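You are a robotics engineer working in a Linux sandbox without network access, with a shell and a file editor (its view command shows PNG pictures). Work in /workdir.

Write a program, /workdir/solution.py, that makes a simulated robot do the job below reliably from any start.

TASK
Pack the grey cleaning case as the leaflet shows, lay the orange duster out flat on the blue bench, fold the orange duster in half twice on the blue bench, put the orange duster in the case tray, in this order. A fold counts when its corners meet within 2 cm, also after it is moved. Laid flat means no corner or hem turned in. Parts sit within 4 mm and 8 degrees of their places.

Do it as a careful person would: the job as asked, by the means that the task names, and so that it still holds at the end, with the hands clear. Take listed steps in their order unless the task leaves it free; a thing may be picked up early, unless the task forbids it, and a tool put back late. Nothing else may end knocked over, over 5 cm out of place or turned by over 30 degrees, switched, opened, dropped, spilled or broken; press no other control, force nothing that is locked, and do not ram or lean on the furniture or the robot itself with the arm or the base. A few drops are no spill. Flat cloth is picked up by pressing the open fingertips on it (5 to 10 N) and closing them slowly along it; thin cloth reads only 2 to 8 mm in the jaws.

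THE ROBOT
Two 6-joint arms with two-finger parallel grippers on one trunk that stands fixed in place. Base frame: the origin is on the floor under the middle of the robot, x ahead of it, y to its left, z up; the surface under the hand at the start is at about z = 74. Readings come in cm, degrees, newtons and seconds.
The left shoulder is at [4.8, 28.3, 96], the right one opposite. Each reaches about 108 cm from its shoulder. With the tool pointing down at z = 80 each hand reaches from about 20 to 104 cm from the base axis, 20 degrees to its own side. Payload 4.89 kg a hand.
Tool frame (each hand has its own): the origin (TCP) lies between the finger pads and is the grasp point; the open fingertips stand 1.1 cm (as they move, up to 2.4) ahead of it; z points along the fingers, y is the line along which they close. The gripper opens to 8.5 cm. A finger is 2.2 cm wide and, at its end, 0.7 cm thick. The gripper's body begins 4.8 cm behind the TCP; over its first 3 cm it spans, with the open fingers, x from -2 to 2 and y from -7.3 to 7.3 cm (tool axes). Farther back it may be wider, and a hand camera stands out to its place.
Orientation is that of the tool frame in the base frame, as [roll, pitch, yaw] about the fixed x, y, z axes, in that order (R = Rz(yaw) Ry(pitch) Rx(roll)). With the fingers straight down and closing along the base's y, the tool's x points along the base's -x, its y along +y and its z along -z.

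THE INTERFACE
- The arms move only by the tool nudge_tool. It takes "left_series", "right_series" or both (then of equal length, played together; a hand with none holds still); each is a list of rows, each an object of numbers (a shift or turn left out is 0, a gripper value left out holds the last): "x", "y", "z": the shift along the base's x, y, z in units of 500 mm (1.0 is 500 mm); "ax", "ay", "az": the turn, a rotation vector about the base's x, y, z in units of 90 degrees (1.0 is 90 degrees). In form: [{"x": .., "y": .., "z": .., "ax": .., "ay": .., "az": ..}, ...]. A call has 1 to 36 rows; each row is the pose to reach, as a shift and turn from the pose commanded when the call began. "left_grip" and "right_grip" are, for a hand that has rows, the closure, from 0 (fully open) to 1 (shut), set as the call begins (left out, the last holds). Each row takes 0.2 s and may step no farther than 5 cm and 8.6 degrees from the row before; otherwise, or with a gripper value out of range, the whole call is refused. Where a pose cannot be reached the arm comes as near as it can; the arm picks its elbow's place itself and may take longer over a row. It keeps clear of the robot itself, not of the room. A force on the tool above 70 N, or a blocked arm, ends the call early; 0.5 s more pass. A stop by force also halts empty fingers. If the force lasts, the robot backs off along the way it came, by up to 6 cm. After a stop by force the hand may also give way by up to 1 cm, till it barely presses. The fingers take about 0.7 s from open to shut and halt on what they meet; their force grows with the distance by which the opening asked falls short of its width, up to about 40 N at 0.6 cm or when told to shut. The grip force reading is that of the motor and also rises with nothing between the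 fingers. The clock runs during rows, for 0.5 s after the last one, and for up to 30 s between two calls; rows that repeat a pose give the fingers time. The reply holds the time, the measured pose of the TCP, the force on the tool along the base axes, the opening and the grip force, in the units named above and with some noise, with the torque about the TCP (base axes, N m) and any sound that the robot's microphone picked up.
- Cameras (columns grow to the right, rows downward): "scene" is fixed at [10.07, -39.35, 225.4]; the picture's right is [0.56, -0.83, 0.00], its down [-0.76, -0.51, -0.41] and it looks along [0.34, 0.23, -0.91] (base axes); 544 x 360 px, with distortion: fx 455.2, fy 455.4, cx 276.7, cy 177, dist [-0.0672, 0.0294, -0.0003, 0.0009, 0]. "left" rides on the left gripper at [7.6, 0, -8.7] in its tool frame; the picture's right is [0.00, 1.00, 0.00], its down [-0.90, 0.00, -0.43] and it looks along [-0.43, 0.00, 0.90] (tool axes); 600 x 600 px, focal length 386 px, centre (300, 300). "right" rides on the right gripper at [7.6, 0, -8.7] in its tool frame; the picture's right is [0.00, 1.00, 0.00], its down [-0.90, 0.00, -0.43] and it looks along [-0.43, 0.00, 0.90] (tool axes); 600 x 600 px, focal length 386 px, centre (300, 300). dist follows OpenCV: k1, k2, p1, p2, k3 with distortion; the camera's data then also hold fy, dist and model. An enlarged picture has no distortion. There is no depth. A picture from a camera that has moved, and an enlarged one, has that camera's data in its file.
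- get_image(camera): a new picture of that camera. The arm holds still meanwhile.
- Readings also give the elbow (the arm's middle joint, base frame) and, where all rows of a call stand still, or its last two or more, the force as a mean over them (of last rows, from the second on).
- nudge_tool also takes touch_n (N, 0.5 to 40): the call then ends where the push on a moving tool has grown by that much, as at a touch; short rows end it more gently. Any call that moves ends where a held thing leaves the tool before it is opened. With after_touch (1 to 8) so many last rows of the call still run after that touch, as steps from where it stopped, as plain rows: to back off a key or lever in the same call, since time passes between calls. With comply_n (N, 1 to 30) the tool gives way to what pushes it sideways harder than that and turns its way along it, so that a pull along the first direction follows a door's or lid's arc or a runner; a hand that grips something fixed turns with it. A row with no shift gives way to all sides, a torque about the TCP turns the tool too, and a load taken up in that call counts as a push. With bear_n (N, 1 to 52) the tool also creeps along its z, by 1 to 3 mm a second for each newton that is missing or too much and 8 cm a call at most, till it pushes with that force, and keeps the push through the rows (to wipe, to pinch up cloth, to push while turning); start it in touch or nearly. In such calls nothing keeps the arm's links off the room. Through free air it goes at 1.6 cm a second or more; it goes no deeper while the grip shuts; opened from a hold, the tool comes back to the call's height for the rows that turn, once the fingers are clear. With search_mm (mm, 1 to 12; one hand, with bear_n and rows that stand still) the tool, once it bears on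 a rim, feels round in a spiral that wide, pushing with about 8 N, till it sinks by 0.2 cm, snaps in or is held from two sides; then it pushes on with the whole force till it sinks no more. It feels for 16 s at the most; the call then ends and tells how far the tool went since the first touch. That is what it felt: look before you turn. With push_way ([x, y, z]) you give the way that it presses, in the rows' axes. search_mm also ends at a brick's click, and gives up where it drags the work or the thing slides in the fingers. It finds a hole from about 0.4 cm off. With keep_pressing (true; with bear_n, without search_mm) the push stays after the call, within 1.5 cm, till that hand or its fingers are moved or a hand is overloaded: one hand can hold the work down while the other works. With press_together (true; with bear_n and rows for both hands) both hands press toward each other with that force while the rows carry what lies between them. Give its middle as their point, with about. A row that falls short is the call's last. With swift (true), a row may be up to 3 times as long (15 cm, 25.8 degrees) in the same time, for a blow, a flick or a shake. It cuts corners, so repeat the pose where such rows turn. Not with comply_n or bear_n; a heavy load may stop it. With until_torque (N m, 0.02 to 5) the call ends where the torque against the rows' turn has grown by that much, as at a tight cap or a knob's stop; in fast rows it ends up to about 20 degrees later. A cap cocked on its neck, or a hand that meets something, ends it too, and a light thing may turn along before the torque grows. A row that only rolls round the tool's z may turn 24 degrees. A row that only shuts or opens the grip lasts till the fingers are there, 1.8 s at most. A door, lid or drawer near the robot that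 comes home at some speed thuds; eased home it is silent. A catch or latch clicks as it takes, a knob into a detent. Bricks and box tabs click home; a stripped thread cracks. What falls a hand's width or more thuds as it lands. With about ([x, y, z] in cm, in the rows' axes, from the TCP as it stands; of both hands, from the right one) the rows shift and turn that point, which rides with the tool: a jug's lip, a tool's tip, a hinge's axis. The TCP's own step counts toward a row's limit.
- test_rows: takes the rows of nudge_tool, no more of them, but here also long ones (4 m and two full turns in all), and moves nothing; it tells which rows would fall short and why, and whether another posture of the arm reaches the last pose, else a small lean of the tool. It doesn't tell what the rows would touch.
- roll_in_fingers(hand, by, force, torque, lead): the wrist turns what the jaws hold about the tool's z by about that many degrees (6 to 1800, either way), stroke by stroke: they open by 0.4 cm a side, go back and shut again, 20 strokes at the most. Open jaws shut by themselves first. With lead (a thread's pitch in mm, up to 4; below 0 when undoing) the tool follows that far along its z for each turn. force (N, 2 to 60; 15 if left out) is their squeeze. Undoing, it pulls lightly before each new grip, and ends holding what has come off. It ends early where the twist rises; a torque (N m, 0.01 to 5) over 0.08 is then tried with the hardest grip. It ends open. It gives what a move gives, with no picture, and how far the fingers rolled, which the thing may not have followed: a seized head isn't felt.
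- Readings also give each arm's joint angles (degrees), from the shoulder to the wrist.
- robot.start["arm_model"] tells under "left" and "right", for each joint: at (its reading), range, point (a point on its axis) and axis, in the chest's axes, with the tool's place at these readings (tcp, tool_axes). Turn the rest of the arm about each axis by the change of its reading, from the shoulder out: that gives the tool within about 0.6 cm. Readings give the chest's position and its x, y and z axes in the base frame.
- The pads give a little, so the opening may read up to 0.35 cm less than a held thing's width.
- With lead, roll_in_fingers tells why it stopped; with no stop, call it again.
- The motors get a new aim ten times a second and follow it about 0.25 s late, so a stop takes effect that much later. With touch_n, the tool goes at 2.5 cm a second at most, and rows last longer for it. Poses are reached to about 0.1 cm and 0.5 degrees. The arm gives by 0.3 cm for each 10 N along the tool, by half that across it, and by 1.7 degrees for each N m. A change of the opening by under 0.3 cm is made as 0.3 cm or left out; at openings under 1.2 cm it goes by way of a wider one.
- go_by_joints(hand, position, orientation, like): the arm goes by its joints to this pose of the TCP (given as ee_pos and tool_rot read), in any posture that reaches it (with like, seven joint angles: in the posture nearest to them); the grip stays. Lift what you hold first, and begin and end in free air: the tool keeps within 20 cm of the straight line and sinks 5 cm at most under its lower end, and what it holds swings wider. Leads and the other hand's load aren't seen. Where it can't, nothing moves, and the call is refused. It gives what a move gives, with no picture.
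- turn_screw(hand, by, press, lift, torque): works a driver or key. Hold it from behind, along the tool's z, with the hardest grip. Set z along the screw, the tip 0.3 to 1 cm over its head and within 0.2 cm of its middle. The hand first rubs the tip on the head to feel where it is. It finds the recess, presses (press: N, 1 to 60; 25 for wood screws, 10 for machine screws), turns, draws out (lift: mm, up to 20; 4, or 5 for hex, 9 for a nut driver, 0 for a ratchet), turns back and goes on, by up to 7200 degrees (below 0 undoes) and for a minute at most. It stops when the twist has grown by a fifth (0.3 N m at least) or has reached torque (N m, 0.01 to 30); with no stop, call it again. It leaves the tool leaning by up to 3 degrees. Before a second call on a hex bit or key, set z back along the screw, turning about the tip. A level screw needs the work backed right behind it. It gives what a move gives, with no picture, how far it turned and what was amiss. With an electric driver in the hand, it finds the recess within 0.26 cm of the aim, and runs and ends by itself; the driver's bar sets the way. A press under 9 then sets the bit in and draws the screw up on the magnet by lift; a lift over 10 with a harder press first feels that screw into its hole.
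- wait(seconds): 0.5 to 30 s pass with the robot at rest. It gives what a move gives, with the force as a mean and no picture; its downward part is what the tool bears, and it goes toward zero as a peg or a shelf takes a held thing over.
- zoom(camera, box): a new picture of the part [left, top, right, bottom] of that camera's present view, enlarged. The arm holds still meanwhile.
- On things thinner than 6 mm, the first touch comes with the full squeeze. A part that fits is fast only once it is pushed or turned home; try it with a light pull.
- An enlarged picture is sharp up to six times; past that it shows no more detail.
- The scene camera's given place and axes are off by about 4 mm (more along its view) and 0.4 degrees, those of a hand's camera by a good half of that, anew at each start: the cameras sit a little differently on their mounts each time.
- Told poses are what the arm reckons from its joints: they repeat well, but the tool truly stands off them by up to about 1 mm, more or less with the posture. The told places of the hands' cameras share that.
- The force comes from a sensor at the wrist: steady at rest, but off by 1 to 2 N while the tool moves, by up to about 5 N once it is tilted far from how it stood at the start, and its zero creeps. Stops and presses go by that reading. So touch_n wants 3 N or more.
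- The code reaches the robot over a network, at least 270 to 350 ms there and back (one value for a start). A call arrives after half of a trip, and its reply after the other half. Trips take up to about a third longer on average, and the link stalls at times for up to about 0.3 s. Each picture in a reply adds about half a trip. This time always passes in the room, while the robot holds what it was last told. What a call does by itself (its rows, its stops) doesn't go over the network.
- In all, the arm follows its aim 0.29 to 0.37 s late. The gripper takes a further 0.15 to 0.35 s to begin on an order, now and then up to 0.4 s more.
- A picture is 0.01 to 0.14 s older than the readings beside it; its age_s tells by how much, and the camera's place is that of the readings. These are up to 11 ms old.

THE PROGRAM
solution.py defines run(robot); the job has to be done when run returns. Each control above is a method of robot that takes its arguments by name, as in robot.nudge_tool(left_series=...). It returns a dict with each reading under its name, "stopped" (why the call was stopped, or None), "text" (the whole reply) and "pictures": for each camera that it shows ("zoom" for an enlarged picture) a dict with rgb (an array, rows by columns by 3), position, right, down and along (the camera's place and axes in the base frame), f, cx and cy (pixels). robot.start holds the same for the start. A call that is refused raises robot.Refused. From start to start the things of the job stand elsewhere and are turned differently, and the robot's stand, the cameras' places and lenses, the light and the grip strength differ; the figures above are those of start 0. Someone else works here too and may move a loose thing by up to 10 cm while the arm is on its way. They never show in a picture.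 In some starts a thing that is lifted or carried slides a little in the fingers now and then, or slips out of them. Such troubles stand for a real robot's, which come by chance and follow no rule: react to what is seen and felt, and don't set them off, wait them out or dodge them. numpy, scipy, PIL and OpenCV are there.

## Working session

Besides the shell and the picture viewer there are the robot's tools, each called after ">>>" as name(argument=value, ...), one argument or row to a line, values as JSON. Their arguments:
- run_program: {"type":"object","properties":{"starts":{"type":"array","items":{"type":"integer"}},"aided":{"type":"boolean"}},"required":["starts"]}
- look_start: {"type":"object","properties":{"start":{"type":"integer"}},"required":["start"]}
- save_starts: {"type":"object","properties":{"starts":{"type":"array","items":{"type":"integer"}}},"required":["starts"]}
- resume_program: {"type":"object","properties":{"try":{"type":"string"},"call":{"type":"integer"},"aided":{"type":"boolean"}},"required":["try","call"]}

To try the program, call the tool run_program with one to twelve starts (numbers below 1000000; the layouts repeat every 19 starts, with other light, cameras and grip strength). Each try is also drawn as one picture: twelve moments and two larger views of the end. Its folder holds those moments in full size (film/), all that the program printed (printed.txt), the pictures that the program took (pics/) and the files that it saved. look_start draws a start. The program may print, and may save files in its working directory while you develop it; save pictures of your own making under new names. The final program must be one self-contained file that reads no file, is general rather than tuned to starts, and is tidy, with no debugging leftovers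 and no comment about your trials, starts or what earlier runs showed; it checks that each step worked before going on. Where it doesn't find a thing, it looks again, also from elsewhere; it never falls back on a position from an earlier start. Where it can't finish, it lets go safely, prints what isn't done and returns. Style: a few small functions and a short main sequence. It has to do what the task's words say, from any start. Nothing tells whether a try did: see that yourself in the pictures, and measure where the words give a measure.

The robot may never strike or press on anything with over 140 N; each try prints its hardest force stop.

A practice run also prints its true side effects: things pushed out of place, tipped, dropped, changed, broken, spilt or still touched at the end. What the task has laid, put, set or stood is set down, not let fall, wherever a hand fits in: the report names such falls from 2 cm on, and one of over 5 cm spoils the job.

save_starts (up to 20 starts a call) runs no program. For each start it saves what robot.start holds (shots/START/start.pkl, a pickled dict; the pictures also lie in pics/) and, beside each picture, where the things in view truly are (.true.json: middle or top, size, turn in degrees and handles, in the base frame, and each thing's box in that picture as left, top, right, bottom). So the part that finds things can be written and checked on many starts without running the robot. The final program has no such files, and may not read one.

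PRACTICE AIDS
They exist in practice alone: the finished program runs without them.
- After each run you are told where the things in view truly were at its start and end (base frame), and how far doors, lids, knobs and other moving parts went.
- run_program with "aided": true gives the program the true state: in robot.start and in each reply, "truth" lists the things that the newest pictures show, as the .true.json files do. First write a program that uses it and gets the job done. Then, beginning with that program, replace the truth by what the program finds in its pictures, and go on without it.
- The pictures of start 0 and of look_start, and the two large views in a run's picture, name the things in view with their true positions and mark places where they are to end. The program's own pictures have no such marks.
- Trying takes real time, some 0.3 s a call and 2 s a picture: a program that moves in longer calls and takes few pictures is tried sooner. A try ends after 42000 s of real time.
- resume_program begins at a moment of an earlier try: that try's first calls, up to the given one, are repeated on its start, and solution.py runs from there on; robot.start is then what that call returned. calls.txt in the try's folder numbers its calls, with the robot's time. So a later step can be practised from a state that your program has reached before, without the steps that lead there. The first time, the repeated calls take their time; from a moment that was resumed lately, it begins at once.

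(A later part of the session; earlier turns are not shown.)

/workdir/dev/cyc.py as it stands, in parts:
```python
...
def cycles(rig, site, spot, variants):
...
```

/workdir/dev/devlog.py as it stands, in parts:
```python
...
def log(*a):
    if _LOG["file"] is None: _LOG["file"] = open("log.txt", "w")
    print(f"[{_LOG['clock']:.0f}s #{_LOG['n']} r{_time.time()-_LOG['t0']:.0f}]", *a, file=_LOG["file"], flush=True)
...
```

```bash
cd /workdir; sed -n '/#41[0-9]/,/#445/p' runs/073_start63/log.txt | cut -c1-300 | head -14;  python3 /tmp/cp.py a 4 380 073_start63:395:441; python3 /tmp/cz.py 073 slid b
```

```text
[1075s #412 r2865] duster 839 sides [28.7 28.3 28.3 28.5] [40.6 39.8] ('open', 0.99, 'z', [0.1, 0.1, 0.1, 0.3], 0.8)
[1075s #412 r2865] SQ False 0.991 [29.5 29.2] [0.5 1.  0.5 0.8] [[51.0, 27.3], [50.7, -1.9], [80.2, -2.2], [80.5, 27.1]] [[80.2, -1.8, 0.1], [51.4, -1.3, 0.1], [51.1, 27.8, 0.1], [80.4, 27.2, 0.3]]
[1075s #412 r2865] smooth
[1104s #424 r2912] duster 840 sides [28.6 28.3 28.4 28.7] [40.8 39.9] ('open', 0.99, 'z', [0.1, 0.1, 0.1, 0.3], 0.8)
[1104s #424 r2912] SQ True 0.992 [29.5 29.3] [0.5 0.9 0.4 0.8] [[50.9, 27.3], [50.7, -2.0], [80.2, -2.2], [80.4, 27.1]] [[80.3, -1.9, 0.1], [51.3, -1.3, 0.1], [51.1, 27.8, 0.1], [80.4, 27.2, 0.3]]
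[1104s #424 r2912] REC 1 flat 0 0 [[80.3, -1.9, 0.1], [51.3, -1.3, 0.1], [51.1, 27.8, 0.1], [80.4, 27.2, 0.3]] [29.5 29.3] [0.5 0.9 0.4 0.8]
[1122s #429 r2972] pinched {'left': ([65.6, 25.0], 0.23, 18.0, True), 'right': ([65.7, 0.1], 0.23, 25.3, False)}
[1126s #431 r2997] taut 25.7 [(0.23, -2.0), (0.23, 1.9)] 29.0
[1129s #432 r3016] hang [0.23, 0.23] [[47.7, -8.0, -2.6], [47.4, -7.9, -0.6], [46.7, 20.8, -2.8], [50.8, 20.4, 0.2]]
[1144s #438 r3074] duster 421 sides [14.7 28.5 13.8 29.5] [32.9 31.7] ('open', 0.51, 'z', [0.8, 0.2, 0.1, 0.1], 2.0)
[1144s #439 r3075] REC 1 one 8.9 2 [[51.2, -8.1, 0.8], [52.8, -8.2, 0.2], [50.9, 20.8, 0.1], [57.7, 15.0, 0.1]] [30. 15.] [0.2 1.  0.5 0.9]
[1144s #439 r3075] VARIANT {'oh2': 2.8, 'last': (0.9, 4)}
[1148s #441 r3077] duster 416 sides [28.6 13.8 29.2 14.4] [31.6 32.6] ('open', 0.51, 'z', [0.8, 0.2, 0.1, 0.1], 2.0)
[1148s #441 r3077] hem -0.9 0.0 [[65.4, -7.7, 74.2], [65.8, 21.5, 74.2]]
```

View /workdir/view/a.png

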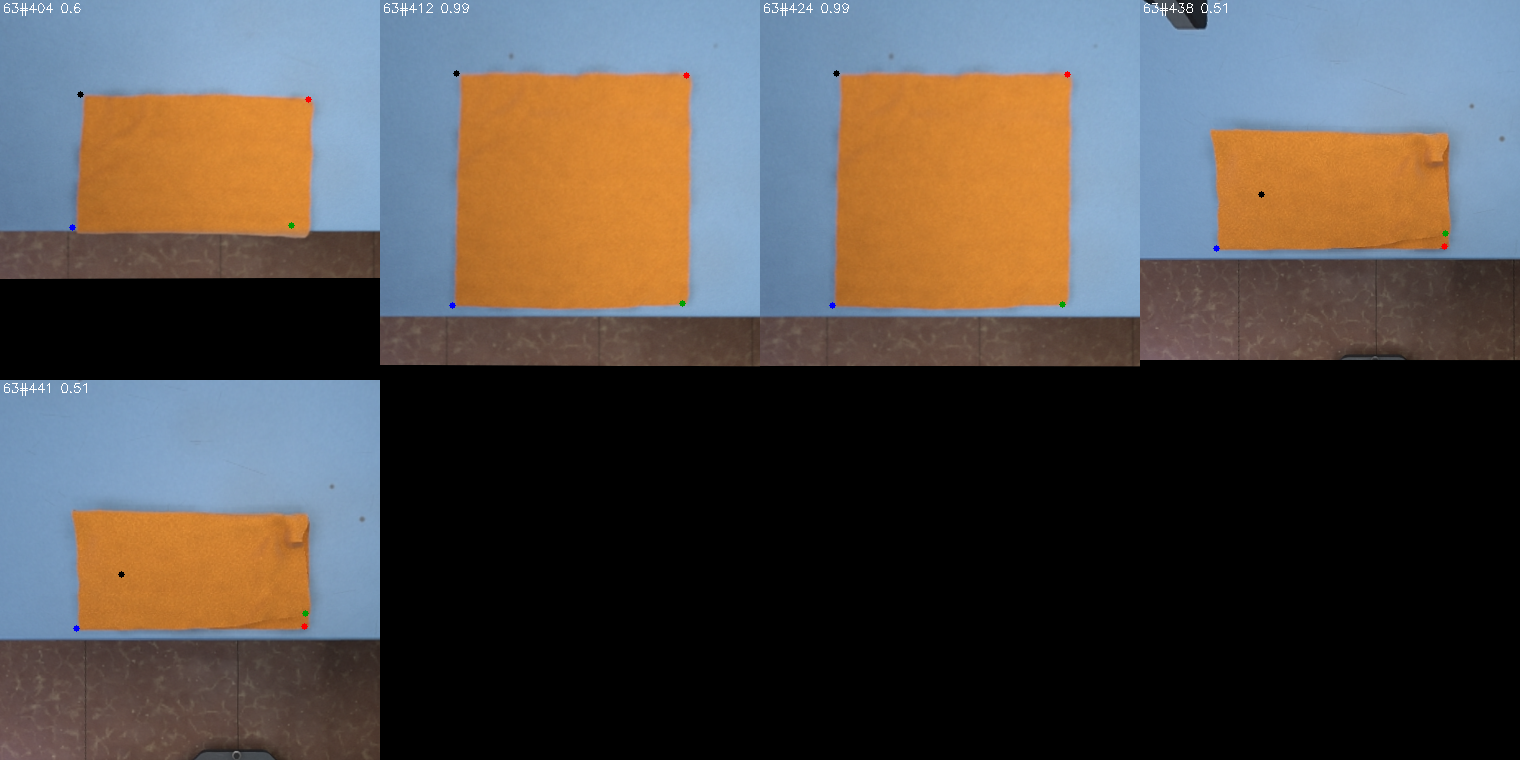

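View /workdir/view/b.png

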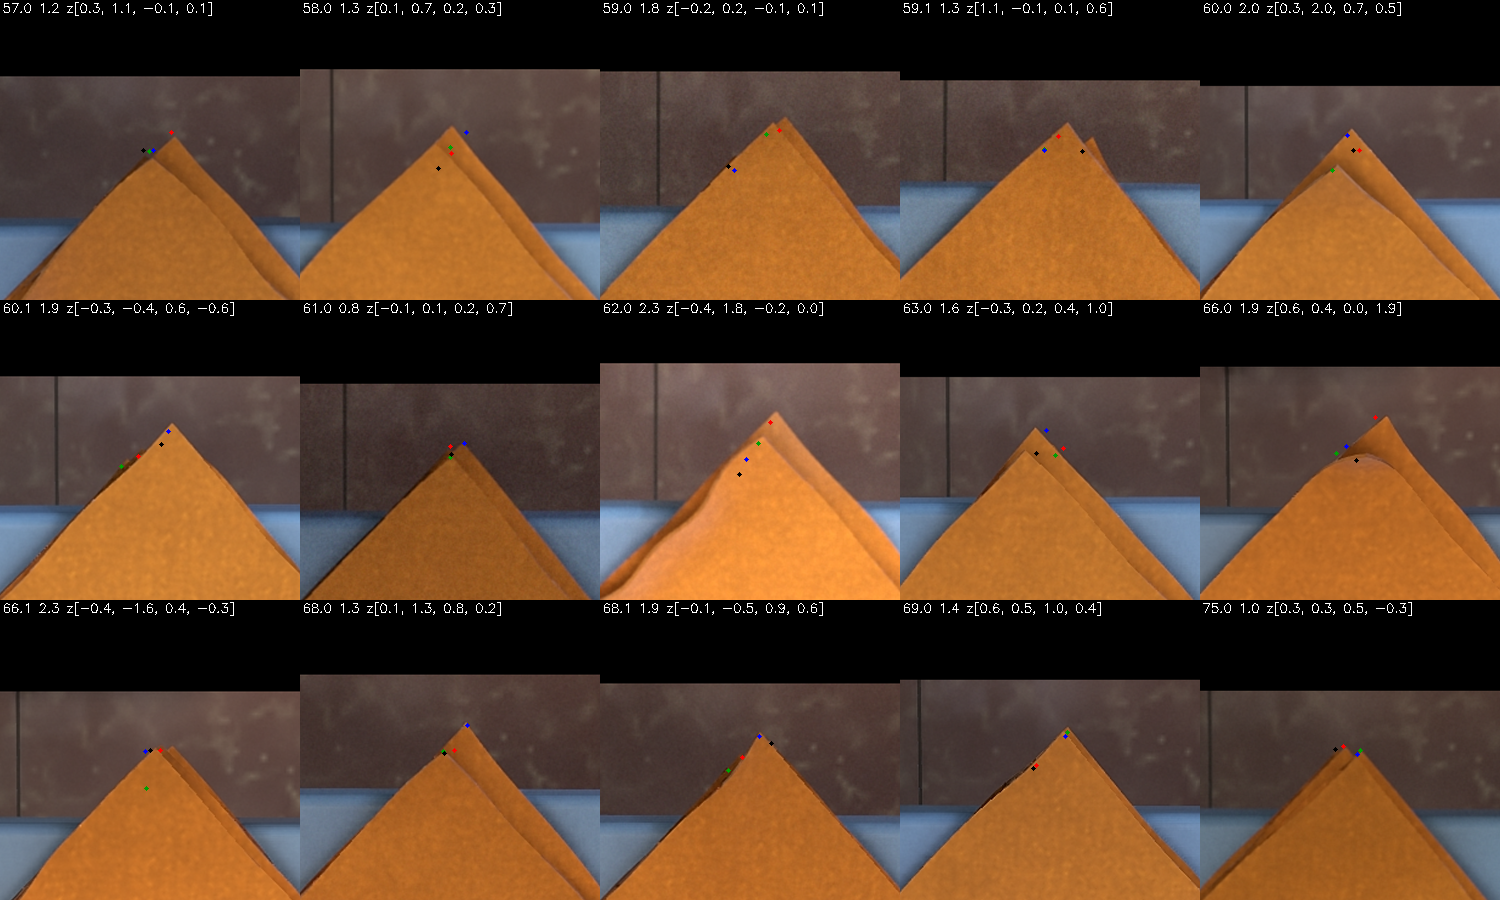

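```bash
cd /workdir; cat > /tmp/curl.py <<'E'
import sys,json,glob,re,numpy as np
np.set_printoptions(suppress=True,linewidth=220,precision=1,floatmode='fixed')
for tag in sys.argv[1:]:
  for run in sorted(glob.glob(f'/workdir/runs/{tag}_*')):
    try: rows=[json.loads(l) for l in open(run+'/cycles.jsonl')]
    except FileNotFoundError: continue
    H=[(int(re.search(r'#(\d+)',l)[1]),np.array(eval(l[l.index('[[') :]))) for l in open(run+'/log.txt') if '] hang [' in l]
    edge=float(re.search(r'edge \[ ?([\d.]+)',open(run+'/log.txt').read())[1])
    for cyc in sorted({r['cycle'] for r in rows}):
        S={r['stage']:np.array(r['corners']) for r in rows if r['cycle']==cyc}; call=[r['call'] for r in rows if r['cycle']==cyc][0]
        if 'one' not in S: continue
        f=S['flat']; far=np.argsort(-f[:,0])[:2]; near=np.argsort(-f[:,0])[2:]
        o=[far[np.argmax(f[far,1])],near[np.argmax(f[near,1])],near[np.argmin(f[near,1])],far[np.argmin(f[far,1])]]
        h=[x for n,x in H if n>call][0][o]
        print(run.split('start')[1],cyc,'flat',f[o,2]-74,'hang dx',h[:,0]-edge+3,'z',h[:,2],*(f"{k} {S[k][o,2]-74-(0.4 if k=='tray' else 0)}" for k in ('one','turned','two','tray') if k in S))
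E
python3 /tmp/curl.py 071 072 073; cp /tmp/curl.py dev/helpers/
```

```text
11 0 flat [1.7 0.1 0.1 1.2] hang dx [2.2 0.1 1.1 1.9] z [-2.4 -3.0 -2.8 -2.4] one [0.1 0.1 0.2 0.1] turned [ 0.1  0.1 -0.1 -0.5] two [0.1 0.2 1.4 1.8] tray [0.1 0.6 1.6 2.1]
18 0 flat [0.2 0.9 0.1 0.4] hang dx [ 0.5 -1.2 -0.6  0.8] z [-2.9 -2.8 -3.1 -2.8] one [0.1 0.9 0.2 0.1] turned [ 0.1  0.9 -0.1 -0.8] two [0.1 0.3 0.4 0.8] tray [0.2 0.5 0.6 0.9]
5 0 flat [0.1 0.1 0.7 0.2] hang dx [ 0.4 -0.4  0.1  1.6] z [-2.8 -3.0 -3.0 -2.9] one [0.1 0.2 1.1 0.1] turned [ 0.1  0.2  0.8 -0.2] two [0.1 0.2 0.3 0.6] tray [0.1 0.2 0.4 1.0]
6 0 flat [0.2 0.8 0.5 1.0] hang dx [ 0.9 -0.5 -2.3  1.0] z [-3.0 -2.7 -2.7 -2.4] one [0.1 0.9 0.5 0.1] turned [ 0.1  0.9  0.5 -0.9] two [0.1 0.4 0.5 1.5] tray [0.4 0.8 0.9 1.6]
8 0 flat [0.1 0.4 1.2 0.9] hang dx [-0.7 -1.3 -1.0  1.1] z [-2.9 -3.1 -2.7 -2.9] one [0.3 0.6 1.7 0.1] turned [ 0.3  0.6  1.1 -0.7] two [0.2 0.4 0.4 1.1] tray [0.4 1.0 0.3 2.0]
0 0 flat [0.3 0.2 0.3 0.1] hang dx [ 1.1  0.6 -0.4 -0.2] z [-3.0 -3.0 -3.2 -3.0] one [0.1 0.4 0.6 0.4] turned [ 0.1  0.3 -0.6 -0.6] two [0.1 0.4 0.1 0.3] tray [0.2 0.4 0.1 0.4]
0 1 flat [0.3 0.1 0.2 0.3] hang dx [-0.2  0.7 -0.7  0.2] z [ 1.6 -3.0 -3.0 -2.8] one [0.1 0.1 0.4 0.1] turned [0.1 0.1 0.3 0.1] two [0.1 0.1 0.1 1.8] tray [0.1 0.1 1.6 0.2]
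39 0 flat [0.1 1.0 0.6 0.2] hang dx [-0.5 -0.8 -0.4  0.4] z [-2.8 -2.9 -3.1 -2.6] one [0.7 1.1 0.6 0.1] turned [ 0.7  1.1  0.1 -0.7] two [0.1 0.2 0.2 0.7] tray [0.3 0.4 0.5 0.8]
39 1 flat [0.1 0.1 0.1 0.7] hang dx [-0.4 -0.6  0.8  1.2] z [-2.6 -3.0 -2.8 -2.6] one [0.9 1.5 0.3 0.1] turned [ 0.9  1.5 -0.1 -0.4] two [0.3 0.4 1.0 1.7] tray [0.1 0.3 0.4 1.2]
40 0 flat [0.2 0.5 0.1 0.1] hang dx [ 0.4 -0.4  0.4  0.6] z [-2.6 -3.0 -2.9 -2.9] one [0.4 0.7 0.3 0.2] turned [0.3 0.4 0.3 0.2]
41 0 flat [1.2 0.9 0.1 0.4] hang dx [ 1.5 -0.6  1.0  1.6] z [-2.7 -3.1 -2.6 -2.9] one [0.1 1.0 0.3 0.1] turned [ 0.1  1.0 -0.4 -1.4] two [0.1 0.9 1.1 1.2] tray [0.6 1.1 1.2 1.5]
43 0 flat [0.1 0.2 0.1 0.1] hang dx [ 0.5 -0.2  0.7  0.5] z [-3.0 -3.1 -3.1 -3.0] one [0.3 0.8 0.2 0.1] turned [ 0.3  0.8 -0.2 -0.3] two [0.1 0.4 0.7 0.7] tray [0.1 0.4 0.8 0.9]
44 0 flat [0.2 0.3 0.1 0.1] hang dx [ 0.5 -1.1 -0.4  0.5] z [-3.1 -3.0 -3.1 -2.6] one [0.2 0.4 0.2 0.1] turned [ 0.2  0.4 -0.3 -0.9] two [0.1 0.3 0.1 0.5] tray [1.0 0.1 0.1 0.3]
44 1 flat [0.1 0.1 0.1 0.6] hang dx [0.7 0.2 0.8 1.0] z [-2.9 -3.0 -3.0 -2.9] one [0.1 0.4 0.4 0.1] turned [ 0.1  0.4 -1.0 -1.5] two [0.1 0.4 0.5 1.2] tray [0.1 0.3 0.4 1.3]
46 0 flat [0.1 0.1 0.2 0.9] hang dx [ 0.4  0.2 -0.9  0.2] z [-3.0 -3.1 -3.1 -3.1] one [0.1 0.3 0.5 0.1] turned [ 0.1  0.3  0.3 -1.2] two [0.1 0.3 0.4 1.5] tray [0.1 0.3 0.4 1.2]
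47 0 flat [0.1 0.9 0.1 0.1] hang dx [ 0.0 -1.5  0.3  0.6] z [-2.9 -2.8 -3.1 -3.0] one [0.3 1.2 0.3 0.1] turned [ 0.3  1.2  0.0 -0.2] two [0.1 0.5 0.8 0.8]
47 1 flat [0.6 0.9 0.1 1.4] hang dx [ 1.3 -0.4  0.5  2.7] z [-3.0 -3.0 -2.9 -1.9] one [0.2 1.3 0.2 0.1] turned [0.1 1.2 0.2 0.1] two [0.3 1.1 0.9 2.3] tray [-0.3  0.5  1.9  0.1]
49 0 flat [1.4 1.0 1.3 0.1] hang dx [ 1.3 -1.0 -0.6  0.7] z [-2.3 -2.6 -2.9 -2.9] one [0.1 1.1 1.5 0.1] turned [ 0.1  1.1  1.1 -0.6] two [0.1 0.5 0.1 1.1] tray [0.1 0.4 0.1 1.6]
50 0 flat [0.7 0.1 0.2 0.1] hang dx [ 1.2 -0.5 -0.3  0.4] z [-2.5 -3.1 -3.1 -3.1] one [0.9 1.6 0.5 0.2] turned [ 0.9  1.5  0.3 -0.2] two [0.3 0.6 0.1 0.3] tray [0.9 0.3 0.1 0.3]
55 0 flat [0.1 0.1 1.5 0.1] hang dx [-0.3 -0.2 -1.7  0.3] z [-2.4 -3.0 -2.3 -2.8] one [0.1 0.2 1.8 0.2] turned [ 0.1  0.2  1.5 -0.3] two [0.1 0.2 0.1 0.8] tray [0.2 0.4 0.1 0.9]
56 0 flat [0.9 0.1 0.5 0.2] hang dx [ 0.7 -0.3 -0.6  0.6] z [-2.5 -3.1 -2.8 -2.7] one [0.5 0.6 0.6 0.1] turned [ 0.5  0.6  0.1 -0.4] two [0.1 0.2 0.2 1.2] tray [0.4 0.5 1.2 1.6]
56 1 flat [0.8 0.1 0.3 0.4] hang dx [ 0.7  0.3 -0.9  0.3] z [-2.5 -2.8 -3.0 -3.0] one [0.1 0.4 0.6 0.5] turned [0.1 0.4 0.3 0.0] two [0.1 0.2 0.9 1.4] tray [0.1 0.2 0.4 1.0]
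57 0 flat [0.2 0.5 0.1 0.3] hang dx [ 0.7  0.0 -0.3  0.8] z [-2.7 -3.0 -2.9 -2.8] one [0.1 0.6 0.5 0.1] turned [ 0.1  0.6  0.2 -0.3] two [0.1 0.2 0.4 1.2] tray [0.1 0.3 0.5 1.2]
58 0 flat [0.1 1.2 0.3 0.1] hang dx [-0.5 -0.9 -0.9 -0.6] z [-2.7 -2.6 -3.1 -2.8] one [0.6 1.3 0.6 0.4] turned [ 0.6  1.3  0.0 -0.2] two [0.3 0.4 0.4 0.8] tray [0.4 0.6 0.8 1.0]
59 0 flat [0.1 0.2 1.0 0.2] hang dx [-0.1 -0.4 -0.8 -0.5] z [-2.8 -3.0 -2.8 -2.8] one [0.5 0.8 1.2 0.8] turned [ 0.6  0.8  1.1 -0.9] two [0.1 0.2 0.1 0.4] tray [0.1 0.2 0.1 0.6]
59 1 flat [0.1 0.1 0.1 0.9] hang dx [-0.3 -0.4 -0.2  0.4] z [-2.9 -2.9 -1.7 -2.5] one [0.1 0.3 0.3 0.1] turned [ 0.1  0.3 -0.1 -1.3] two [0.1 0.3 0.6 1.1] tray [0.1 0.3 0.7 1.5]
60 0 flat [0.1 0.8 0.2 1.2] hang dx [-0.2 -0.5  0.1  2.1] z [-2.5 -2.7 -3.2 -2.8] one [0.5 1.0 0.6 0.1] turned [ 0.5  0.9  0.0 -1.1] two [0.3 0.5 0.6 2.1] tray [0.3 0.5 0.7 1.8]
60 1 flat [1.6 0.1 1.4 0.1] hang dx [ 2.2  0.8 -1.2  1.7] z [-2.3 -2.6 -2.5 -2.7] one [0.1 0.1 1.7 0.1] turned [ 0.1  0.1  1.7 -0.5] two [0.1 0.1 0.1 0.9] tray [0.1 0.1 0.1 1.3]
61 0 flat [0.1 0.0 1.1 0.1] hang dx [ 0.0  0.1 -1.0 -0.1] z [-2.8 -2.4 -2.8 -2.9] one [0.2 0.3 1.2 0.6] turned [0.2 0.4 1.2 0.5] two [0.1 0.2 0.4 0.8] tray [0.1 0.2 0.3 0.7]
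62 0 flat [0.7 0.1 0.6 1.2] hang dx [ 0.5  0.3 -0.3  1.7] z [-2.8 -2.8 -3.2 -3.0] one [0.1 0.3 0.9 0.1] turned [ 0.1  0.3  0.2 -1.5] two [0.1 0.3 0.1 1.8] tray [0.1 0.3 0.1 1.8]
63 0 flat [0.7 0.1 0.1 0.1] hang dx [ 0.7  0.1 -0.3  0.0] z [-2.8 -3.0 -3.2 -3.0] one [0.1 0.5 0.3 0.1] turned [ 0.1  0.5 -0.2 -0.4] two [0.1 0.3 0.4 1.0] tray [0.1 0.2 0.5 0.9]
63 1 flat [0.3 0.1 0.1 0.1] hang dx [ 3.8 -0.3  0.4  0.7] z [ 0.2 -2.8 -0.6 -2.6] one [0.1 0.1 0.2 0.8]
66 0 flat [0.2 0.6 0.1 1.3] hang dx [ 1.2 -0.7  0.2  2.2] z [-2.9 -2.9 -3.0 -2.6] one [0.1 0.8 0.2 0.1] turned [ 0.1  0.8 -0.5 -1.3] two [0.1 0.4 0.6 1.9] tray [0.1 0.6 0.9 1.7]
66 1 flat [1.9 0.1 1.6 0.1] hang dx [ 1.9  0.0 -1.9 -0.8] z [-1.9 -2.6 -2.7 -2.9] one [0.1 0.5 1.8 0.2] turned [ 0.1  0.5  1.6 -0.8] two [0.1 0.2 0.2 0.8] tray [0.1 0.1 0.2 0.9]
68 0 flat [0.1 0.1 0.1 0.2] hang dx [-0.2 -0.2  0.4  1.0] z [-2.6 -3.0 -3.0 -2.9] one [0.4 0.5 0.1 0.1] turned [ 0.3  0.4 -0.4 -0.7] two [0.1 0.2 0.9 1.3] tray [0.3 0.5 1.4 1.7]
68 1 flat [0.5 0.1 0.1 0.1] hang dx [0.8 0.8 0.5 0.6] z [-2.7 -2.7 -3.0 -3.2] one [0.1 0.2 0.5 0.3] turned [0.1 0.2 0.3 0.1] two [0.1 0.2 0.8 1.0] tray [0.1 0.2 0.9 1.0]
69 0 flat [0.1 0.9 1.1 0.5] hang dx [-0.1 -0.8 -1.1  1.1] z [-2.4 -2.9 -2.7 -3.0] one [0.9 1.6 1.3 0.1] turned [ 0.9  1.5  1.3 -0.6] two [0.5 0.6 0.6 1.1] tray [0.1 0.3 0.4 1.1]
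75 0 flat [0.6 1.2 0.2 0.1] hang dx [ 0.9 -0.9 -0.2  0.9] z [-2.8 -2.6 -2.9 -2.9] one [0.1 1.6 0.4 0.2] turned [ 0.1  1.6  0.0 -0.2] two [0.1 0.4 0.4 0.6] tray [0.1 0.5 0.6 0.8]
```

```bash
cd /workdir/dev; ls; cat mk.sh; wc -l p*.py; cat p0_core.py
```

```text
base.py
cm.py
cyc.py
data.py
devlog.py
exp1.py
exp2.py
geo.py
helpers
main_pack.py
mk.sh
mont.py
offline.py
old_along.txt
old_along2.txt
old_clamp.txt
old_crease.txt
old_edge1.txt
old_edge2.txt
old_laying.txt
old_laying2.txt
old_laying3.txt
old_p3.txt
old_p3_c10.txt
old_p3_c11.txt
old_p3_c8.txt
old_p4.txt
old_p4_c10a.txt
old_p4_c10b.txt
old_p4_c11.txt
old_p4_c8.txt
old_p4_c9a.txt
old_p4b.txt
old_scoop.txt
old_sweep.txt
old_sweep2.txt
p0_core.py
p1_see.py
p2_pack.py
p3_cloth.py
p4_fold.py
table.py
v.py
x1.py
x10.py
x11.py
x12.py
x13.py
x2.py
x3.py
x4.py
x5.py
x6.py
x7.py
x8.py
x9.py
#!/bin/bash
cd /workdir/dev; cat p0_core.py p1_see.py p2_pack.py p3_cloth.py p4_fold.py devlog.py "$@" > ../solution.py; python3 -m py_compile ../solution.py && wc -l ../solution.py
  298 p0_core.py
  364 p1_see.py
  372 p2_pack.py
  382 p3_cloth.py
  145 p4_fold.py
 1561 total
"""Pack the cleaning case, lay the duster flat, fold it twice and put it in the case's tray.

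Lengths are in cm and angles in degrees, in the robot's base frame. A tool pose is a pair
(position, Rotation).
"""
from collections import namedtuple
from copy import deepcopy
from itertools import permutations, product

import cv2
import numpy as np
from scipy.ndimage import distance_transform_edt, gaussian_filter1d, map_coordinates, maximum_filter
from scipy.optimize import least_squares
from scipy.spatial.transform import Rotation

BENCH_Z = 74.0
UP = np.array([0.0, 0.0, 1.0])
HANDS = ("left", "right")
SIDE = {"left": 1, "right": -1}
OTHER = {"left": "right", "right": "left"}
OPEN = 8.5
ROW_TIME = 0.2


class Failed(Exception):
    """A step did not work and cannot be put right."""


# ---------------------------------------------------------------- geometry

def turn(axis, degrees):
    return Rotation.from_euler(axis, degrees, degrees=True)


DOWN = turn("y", 180)


def tool(yaw=0.0, tilt=0.0, roll=0.0):
    """Fingers down, closing across `yaw`; `tilt` points them along yaw, `roll` to its left."""
    return turn("z", yaw) * turn("y", -tilt) * turn("x", roll) * DOWN


def tool_angles(hand, rotation):
    """The yaw, tilt and roll of a tool rotation, the yaw within the range of this hand's wrist."""
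    yaw, pitch, roll = (rotation * DOWN.inv()).as_euler("ZYX", degrees=True)
    return np.array([wrap(yaw + 25 * SIDE[hand]) - 25 * SIDE[hand], -pitch, roll])


def at(point, z):
    return np.array([point[0], point[1], z], float)


def heading(degrees):
    return np.array([np.cos(np.radians(degrees)), np.sin(np.radians(degrees)), 0.0])


def bearing(vector):
    return float(np.degrees(np.arctan2(vector[1], vector[0])))


def wrap(degrees, period=360):
    return (degrees + period / 2) % period - period / 2


def norm(vectors):
    return np.linalg.norm(vectors, axis=-1)


def unit(vector):
    return vector / max(norm(vector), 1e-9)


def swing(start, end):
    """The shortest rotation that takes one direction to another."""
    return Rotation.align_vectors([end], [start])[0]


def ring(count):
    angles = np.arange(count) * 2 * np.pi / count
    return np.stack([np.cos(angles), np.sin(angles), 0 * angles], axis=1)


def tip_length(gap):
    """How far the fingertips stand ahead of the TCP at this opening."""
    return float(np.interp(gap, [0, 2, 4, 6, OPEN], [2.4, 2.4, 2.25, 1.9, 1.1]))


def climb(score, start, steps, halvings):
    """Pattern search for the maximum of `score`; returns the value and the place."""
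    place, steps = np.array(start, float), np.array(steps, float)
    best = score(place)
    for _ in range(halvings):
        for _ in range(12):
            trials = [place + sign * move for move in np.diag(steps) if move.any() for sign in (1, -1)]
            values = [score(trial) for trial in trials]
            if max(values) <= best:
                break
            best, place = max(values), trials[int(np.argmax(values))]
        steps /= 2
    return best, place


def reaches(hand, position, rotation):
    """Whether the pose lies well inside the arm's reach and its wrist's range."""
    finger, side = rotation.apply(UP), SIDE[hand]
    wrist = position - 24.2 * finger - [6.0, 42.0 * side, 96.0]
    distance = norm(wrist[:2])
    if distance < 24:
        return False
    shoulder = bearing(wrist) + side * np.degrees(np.arcsin(12.7 / distance))
    across = heading(shoulder + 90)
    forearm_end = wrist - 10 * unit(np.cross(finger, across))
    stretch = np.hypot(forearm_end @ heading(shoulder), forearm_end[2])
    twist = tool_angles(hand, rotation)[0] - shoulder
    return 16 < stretch < 79.5 and abs(twist) < 168 and abs(finger @ across) < 0.94


# ---------------------------------------------------------------- pictures

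UNSEEN, BENCH, RED, GREEN, YELLOW, WHITE, BLUE, DARK, BROWN, ORANGE, GREY = range(11)


def log_colours(rgb):
    """Warmth (red over blue), greenness and lightness of each pixel, as logarithms."""
    red, green, blue = np.log(cv2.GaussianBlur(rgb.astype(np.float32), (0, 0), 0.9) + 4).transpose(2, 0, 1)
    return red - blue, green - (red + blue) / 2, (red + green + blue) / 3


def bench_tint(rgb):
    """Warmth and greenness of the blue bench as this camera shows it."""
    warm, green, light = log_colours(rgb)
    blue = (warm < -0.15) & (abs(green) < 0.1) & (light > np.median(light))
    return np.median(warm[blue]), np.median(green[blue])


class View:
    """A hand camera's picture, placed in the base frame and sorted into colours."""

    def __init__(self, picture, tint, mount, hand_hulls):
        self.picture = picture
        self.focal, self.centre = picture["f"], np.array([picture["cx"], picture["cy"]]) - 0.5
        self.grey = cv2.GaussianBlur(picture["rgb"].astype(np.float32).mean(axis=2), (0, 0), 0.8)
        self.remount(mount)
        warm, green, light = log_colours(picture["rgb"])
        self.warm, self.green = warm - tint[0], green - tint[1]
        self.colours = self.sort_colours(light)
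        for hull in hand_hulls:
            self.fill(self.colours, hull, UNSEEN)

    def remount(self, mount):
        """Correct the told camera by a shift and a turn in its own axes."""
        told = np.array([self.picture[name] for name in ("right", "down", "along")])
        self.position = self.picture["position"] + mount[:3] @ told
        self.axes = Rotation.from_rotvec(mount[3:], degrees=True).as_matrix() @ told

    def sort_colours(self, light):
        warm, green = self.warm, self.green
        like_bench = (abs(warm) < 0.16) & (abs(green) < 0.06)
        lit = like_bench & (light > 4.2)
        light -= np.median(light[lit]) if lit.mean() > 0.02 else 5.0
        rules = [
            (like_bench & (light > -0.85), BENCH),
            ((green > 0.09) & (warm < 0.35), GREEN),
            ((green < -0.09) & (warm < 0.05) & (light > -1.2), BLUE),
            ((green < -0.22) & (warm > 0.25), RED),
            ((warm > 0.85) & (green > -0.11) & (warm / 2 - green > 0.48), ORANGE),
            ((warm > 0.55) & (green > 0.0), YELLOW),
            ((warm > 0.5) & (green < -0.07) & (light < -0.3), BROWN),
            (light > -0.25, WHITE),
        ]
        return np.select(*zip(*rules), DARK).astype(np.uint8)

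    def pixels(self, points):
        local = (np.asarray(points, float) - self.position) @ self.axes.T
        return self.centre + self.focal * local[..., :2] / np.maximum(local[..., 2:], 0.5)

    def rays(self, pixels):
        flat = (np.asarray(pixels, float) - self.centre) / self.focal
        return np.concatenate([flat, np.ones_like(flat[..., :1])], axis=-1) @ self.axes

    def on_level(self, pixels, z):
        """Where the pixels' rays meet the level plane at height z."""
        rays = self.rays(pixels)
        return self.position + rays * (z - self.position[2]) / np.minimum(rays[..., 2:], -1e-3)

    def ground(self, z):
        """Where each pixel's ray meets the level plane at height z."""
        return self.on_level(np.moveaxis(np.indices(self.colours.shape)[::-1], 0, -1), z)

    def sample(self, image, points, order=0):
        """The image's values at these points of the room; 0 outside the picture."""
        pixels = self.pixels(points)
        return map_coordinates(image, [pixels[..., 1], pixels[..., 0]], order=order)

    def fill(self, image, points, value, origin=(0, 0)):
        """Paint the outline of a convex body into an image."""
        corners = np.clip((self.pixels(points) - origin) * 16, -1e5, 1e5)
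        cv2.fillConvexPoly(image, cv2.convexHull(np.round(corners).astype(np.int32)), int(value), shift=4)


# ---------------------------------------------------------------- arms

class Rig:
    """Both arms and their cameras."""

    def __init__(self, robot):
        self.robot, self.state = robot, robot.start
        self.tint = {hand: bench_tint(robot.start["pictures"][hand]["rgb"]) for hand in HANDS}
        self.mount = {hand: np.zeros(6) for hand in HANDS}
        self.held = {}

    def position(self, hand):
        return np.array(self.state[f"{hand}_ee_pos"])

    def rotation(self, hand):
        return Rotation.from_euler("xyz", self.state[f"{hand}_tool_rot"], degrees=True)

    def pose(self, hand):
        return self.position(hand), self.rotation(hand)

    def gap(self, hand):
        return self.state[f"{hand}_finger_gap"]

    def play(self, paths, gaps=None, **options):
        """Run through one pose a row for each hand; returns why it was stopped, if it was."""
        options.update({f"{hand}_grip": float(np.clip(1 - gap / OPEN, 0, 1)) for hand, gap in (gaps or {}).items()})
        for first in range(0, max(map(len, paths.values())), 36):
            for hand, path in paths.items():
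                position, rotation = self.pose(hand)
                rows = [[*(p - position) / 50, *(r * rotation.inv()).as_rotvec(degrees=True) / 90]
                        for p, r in path[first:first + 36]]
                options[f"{hand}_series"] = [dict(zip(("x", "y", "z", "ax", "ay", "az"), map(float, row)))
                                             for row in rows]
            try:
                self.state = self.robot.nudge_tool(**options)
            except self.robot.Refused as refusal:
                return str(refusal)
            if self.state["stopped"]:
                return self.state["stopped"]
        missed = max(norm(self.position(hand) - path[-1][0]) for hand, path in paths.items())
        return "out of reach" if missed > 2 and "out of reach" in self.state["text"] else None

    def move(self, routes, speed=22.0, settle=0, **options):
        """Take each hand through its list of poses, in step, starting and ending gently."""
        keys = {hand: np.array([[*p, *tool_angles(hand, r)] for p, r in [self.pose(hand), *route]])
                for hand, route in routes.items()}
        legs = np.diff(list(keys.values()), axis=1)
        rows = np.maximum(norm(legs[..., :3]) / speed, norm(legs[..., 3:]) / 36).max(axis=0) / ROW_TIME
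        times = []
        for leg, count in enumerate(rows):
            ease_in = [0.4] if leg == 0 and count > 1 else []
            ease_out = [0.6, 0.25] if leg == len(rows) - 1 and count > 1 else []
            steps = np.array(ease_in + [1.0] * max(int(np.ceil(count - sum(ease_in + ease_out))), 1) + ease_out)
            times += list(leg + np.cumsum(steps) / steps.sum())
        times += [len(rows)] * settle
        paths = {}
        for hand, key in keys.items():
            values = np.stack([np.interp(times, range(len(key)), column) for column in key.T], axis=1)
            paths[hand] = [(value[:3], tool(*value[3:])) for value in values]
        return self.play(paths, **options)

    def go(self, hand, *poses, gap=None, **options):
        return self.move({hand: poses}, gaps=None if gap is None else {hand: gap}, **options)

    def shift(self, hand, offset, **options):
        return self.go(hand, (self.position(hand) + offset, self.rotation(hand)), **options)

    def grip(self, gaps, rows=1, **options):
        return self.play({hand: [self.pose(hand)] * rows for hand in gaps}, gaps, **options)

    def hulls(self, hand):
        """Convex bodies that cover the gripper, to mask it in pictures."""
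        position, rotation = self.pose(hand)
        half, tip = self.gap(hand) / 2, tip_length(self.gap(hand))
        bodies = [product((-2.5, 2.5), (-4.2, 4.2), (-7.8, -4.6))]
        for side in (1, -1):
            bodies.append(product((-1.3, 1.3), (side * (half - 0.2), side * (half + 1.1)), (tip + 0.2, tip - 4)))
            bodies.append([*product((-2.1, 2.1), (side * (half - 0.2), side * (half + 3.2)), (tip - 3.7,)),
                           *product((-2.1, 2.1), (side * 0.5, side * 7.5), (-6.5,))])
        return [position + rotation.apply(list(body)) for body in bodies]

    def look(self, hand, box=None):
        if box is None:
            picture = self.robot.get_image(camera=hand)["pictures"][hand]
        else:
            picture = self.robot.zoom(camera=hand, box=box)["pictures"]["zoom"]
        return View(picture, self.tint[hand], self.mount[hand], self.hulls(hand))

    def look_at(self, hand, points, margin=25):
        """An enlarged picture that holds these points."""
        position, rotation = self.pose(hand)
        local = rotation.inv().apply(np.reshape(points, (-1, 3)) - position) - [7.6, 0, -8.7]
        local = local @ np.array([[0, 1, 0], [-0.902, 0, -0.431], [-0.431, 0, 0.902]]).T
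        pixels = 300 + self.robot.start["pictures"][hand]["f"] * local[:, :2] / local[:, 2:]
        half = float(np.clip(np.ptp(pixels, axis=0).max() / 2 + margin, 60, 300))
        middle = np.clip((pixels.min(axis=0) + pixels.max(axis=0)) / 2, half, 600 - half)
        return self.look(hand, [int(value) for value in (*(middle - half), *(middle + half))])
```

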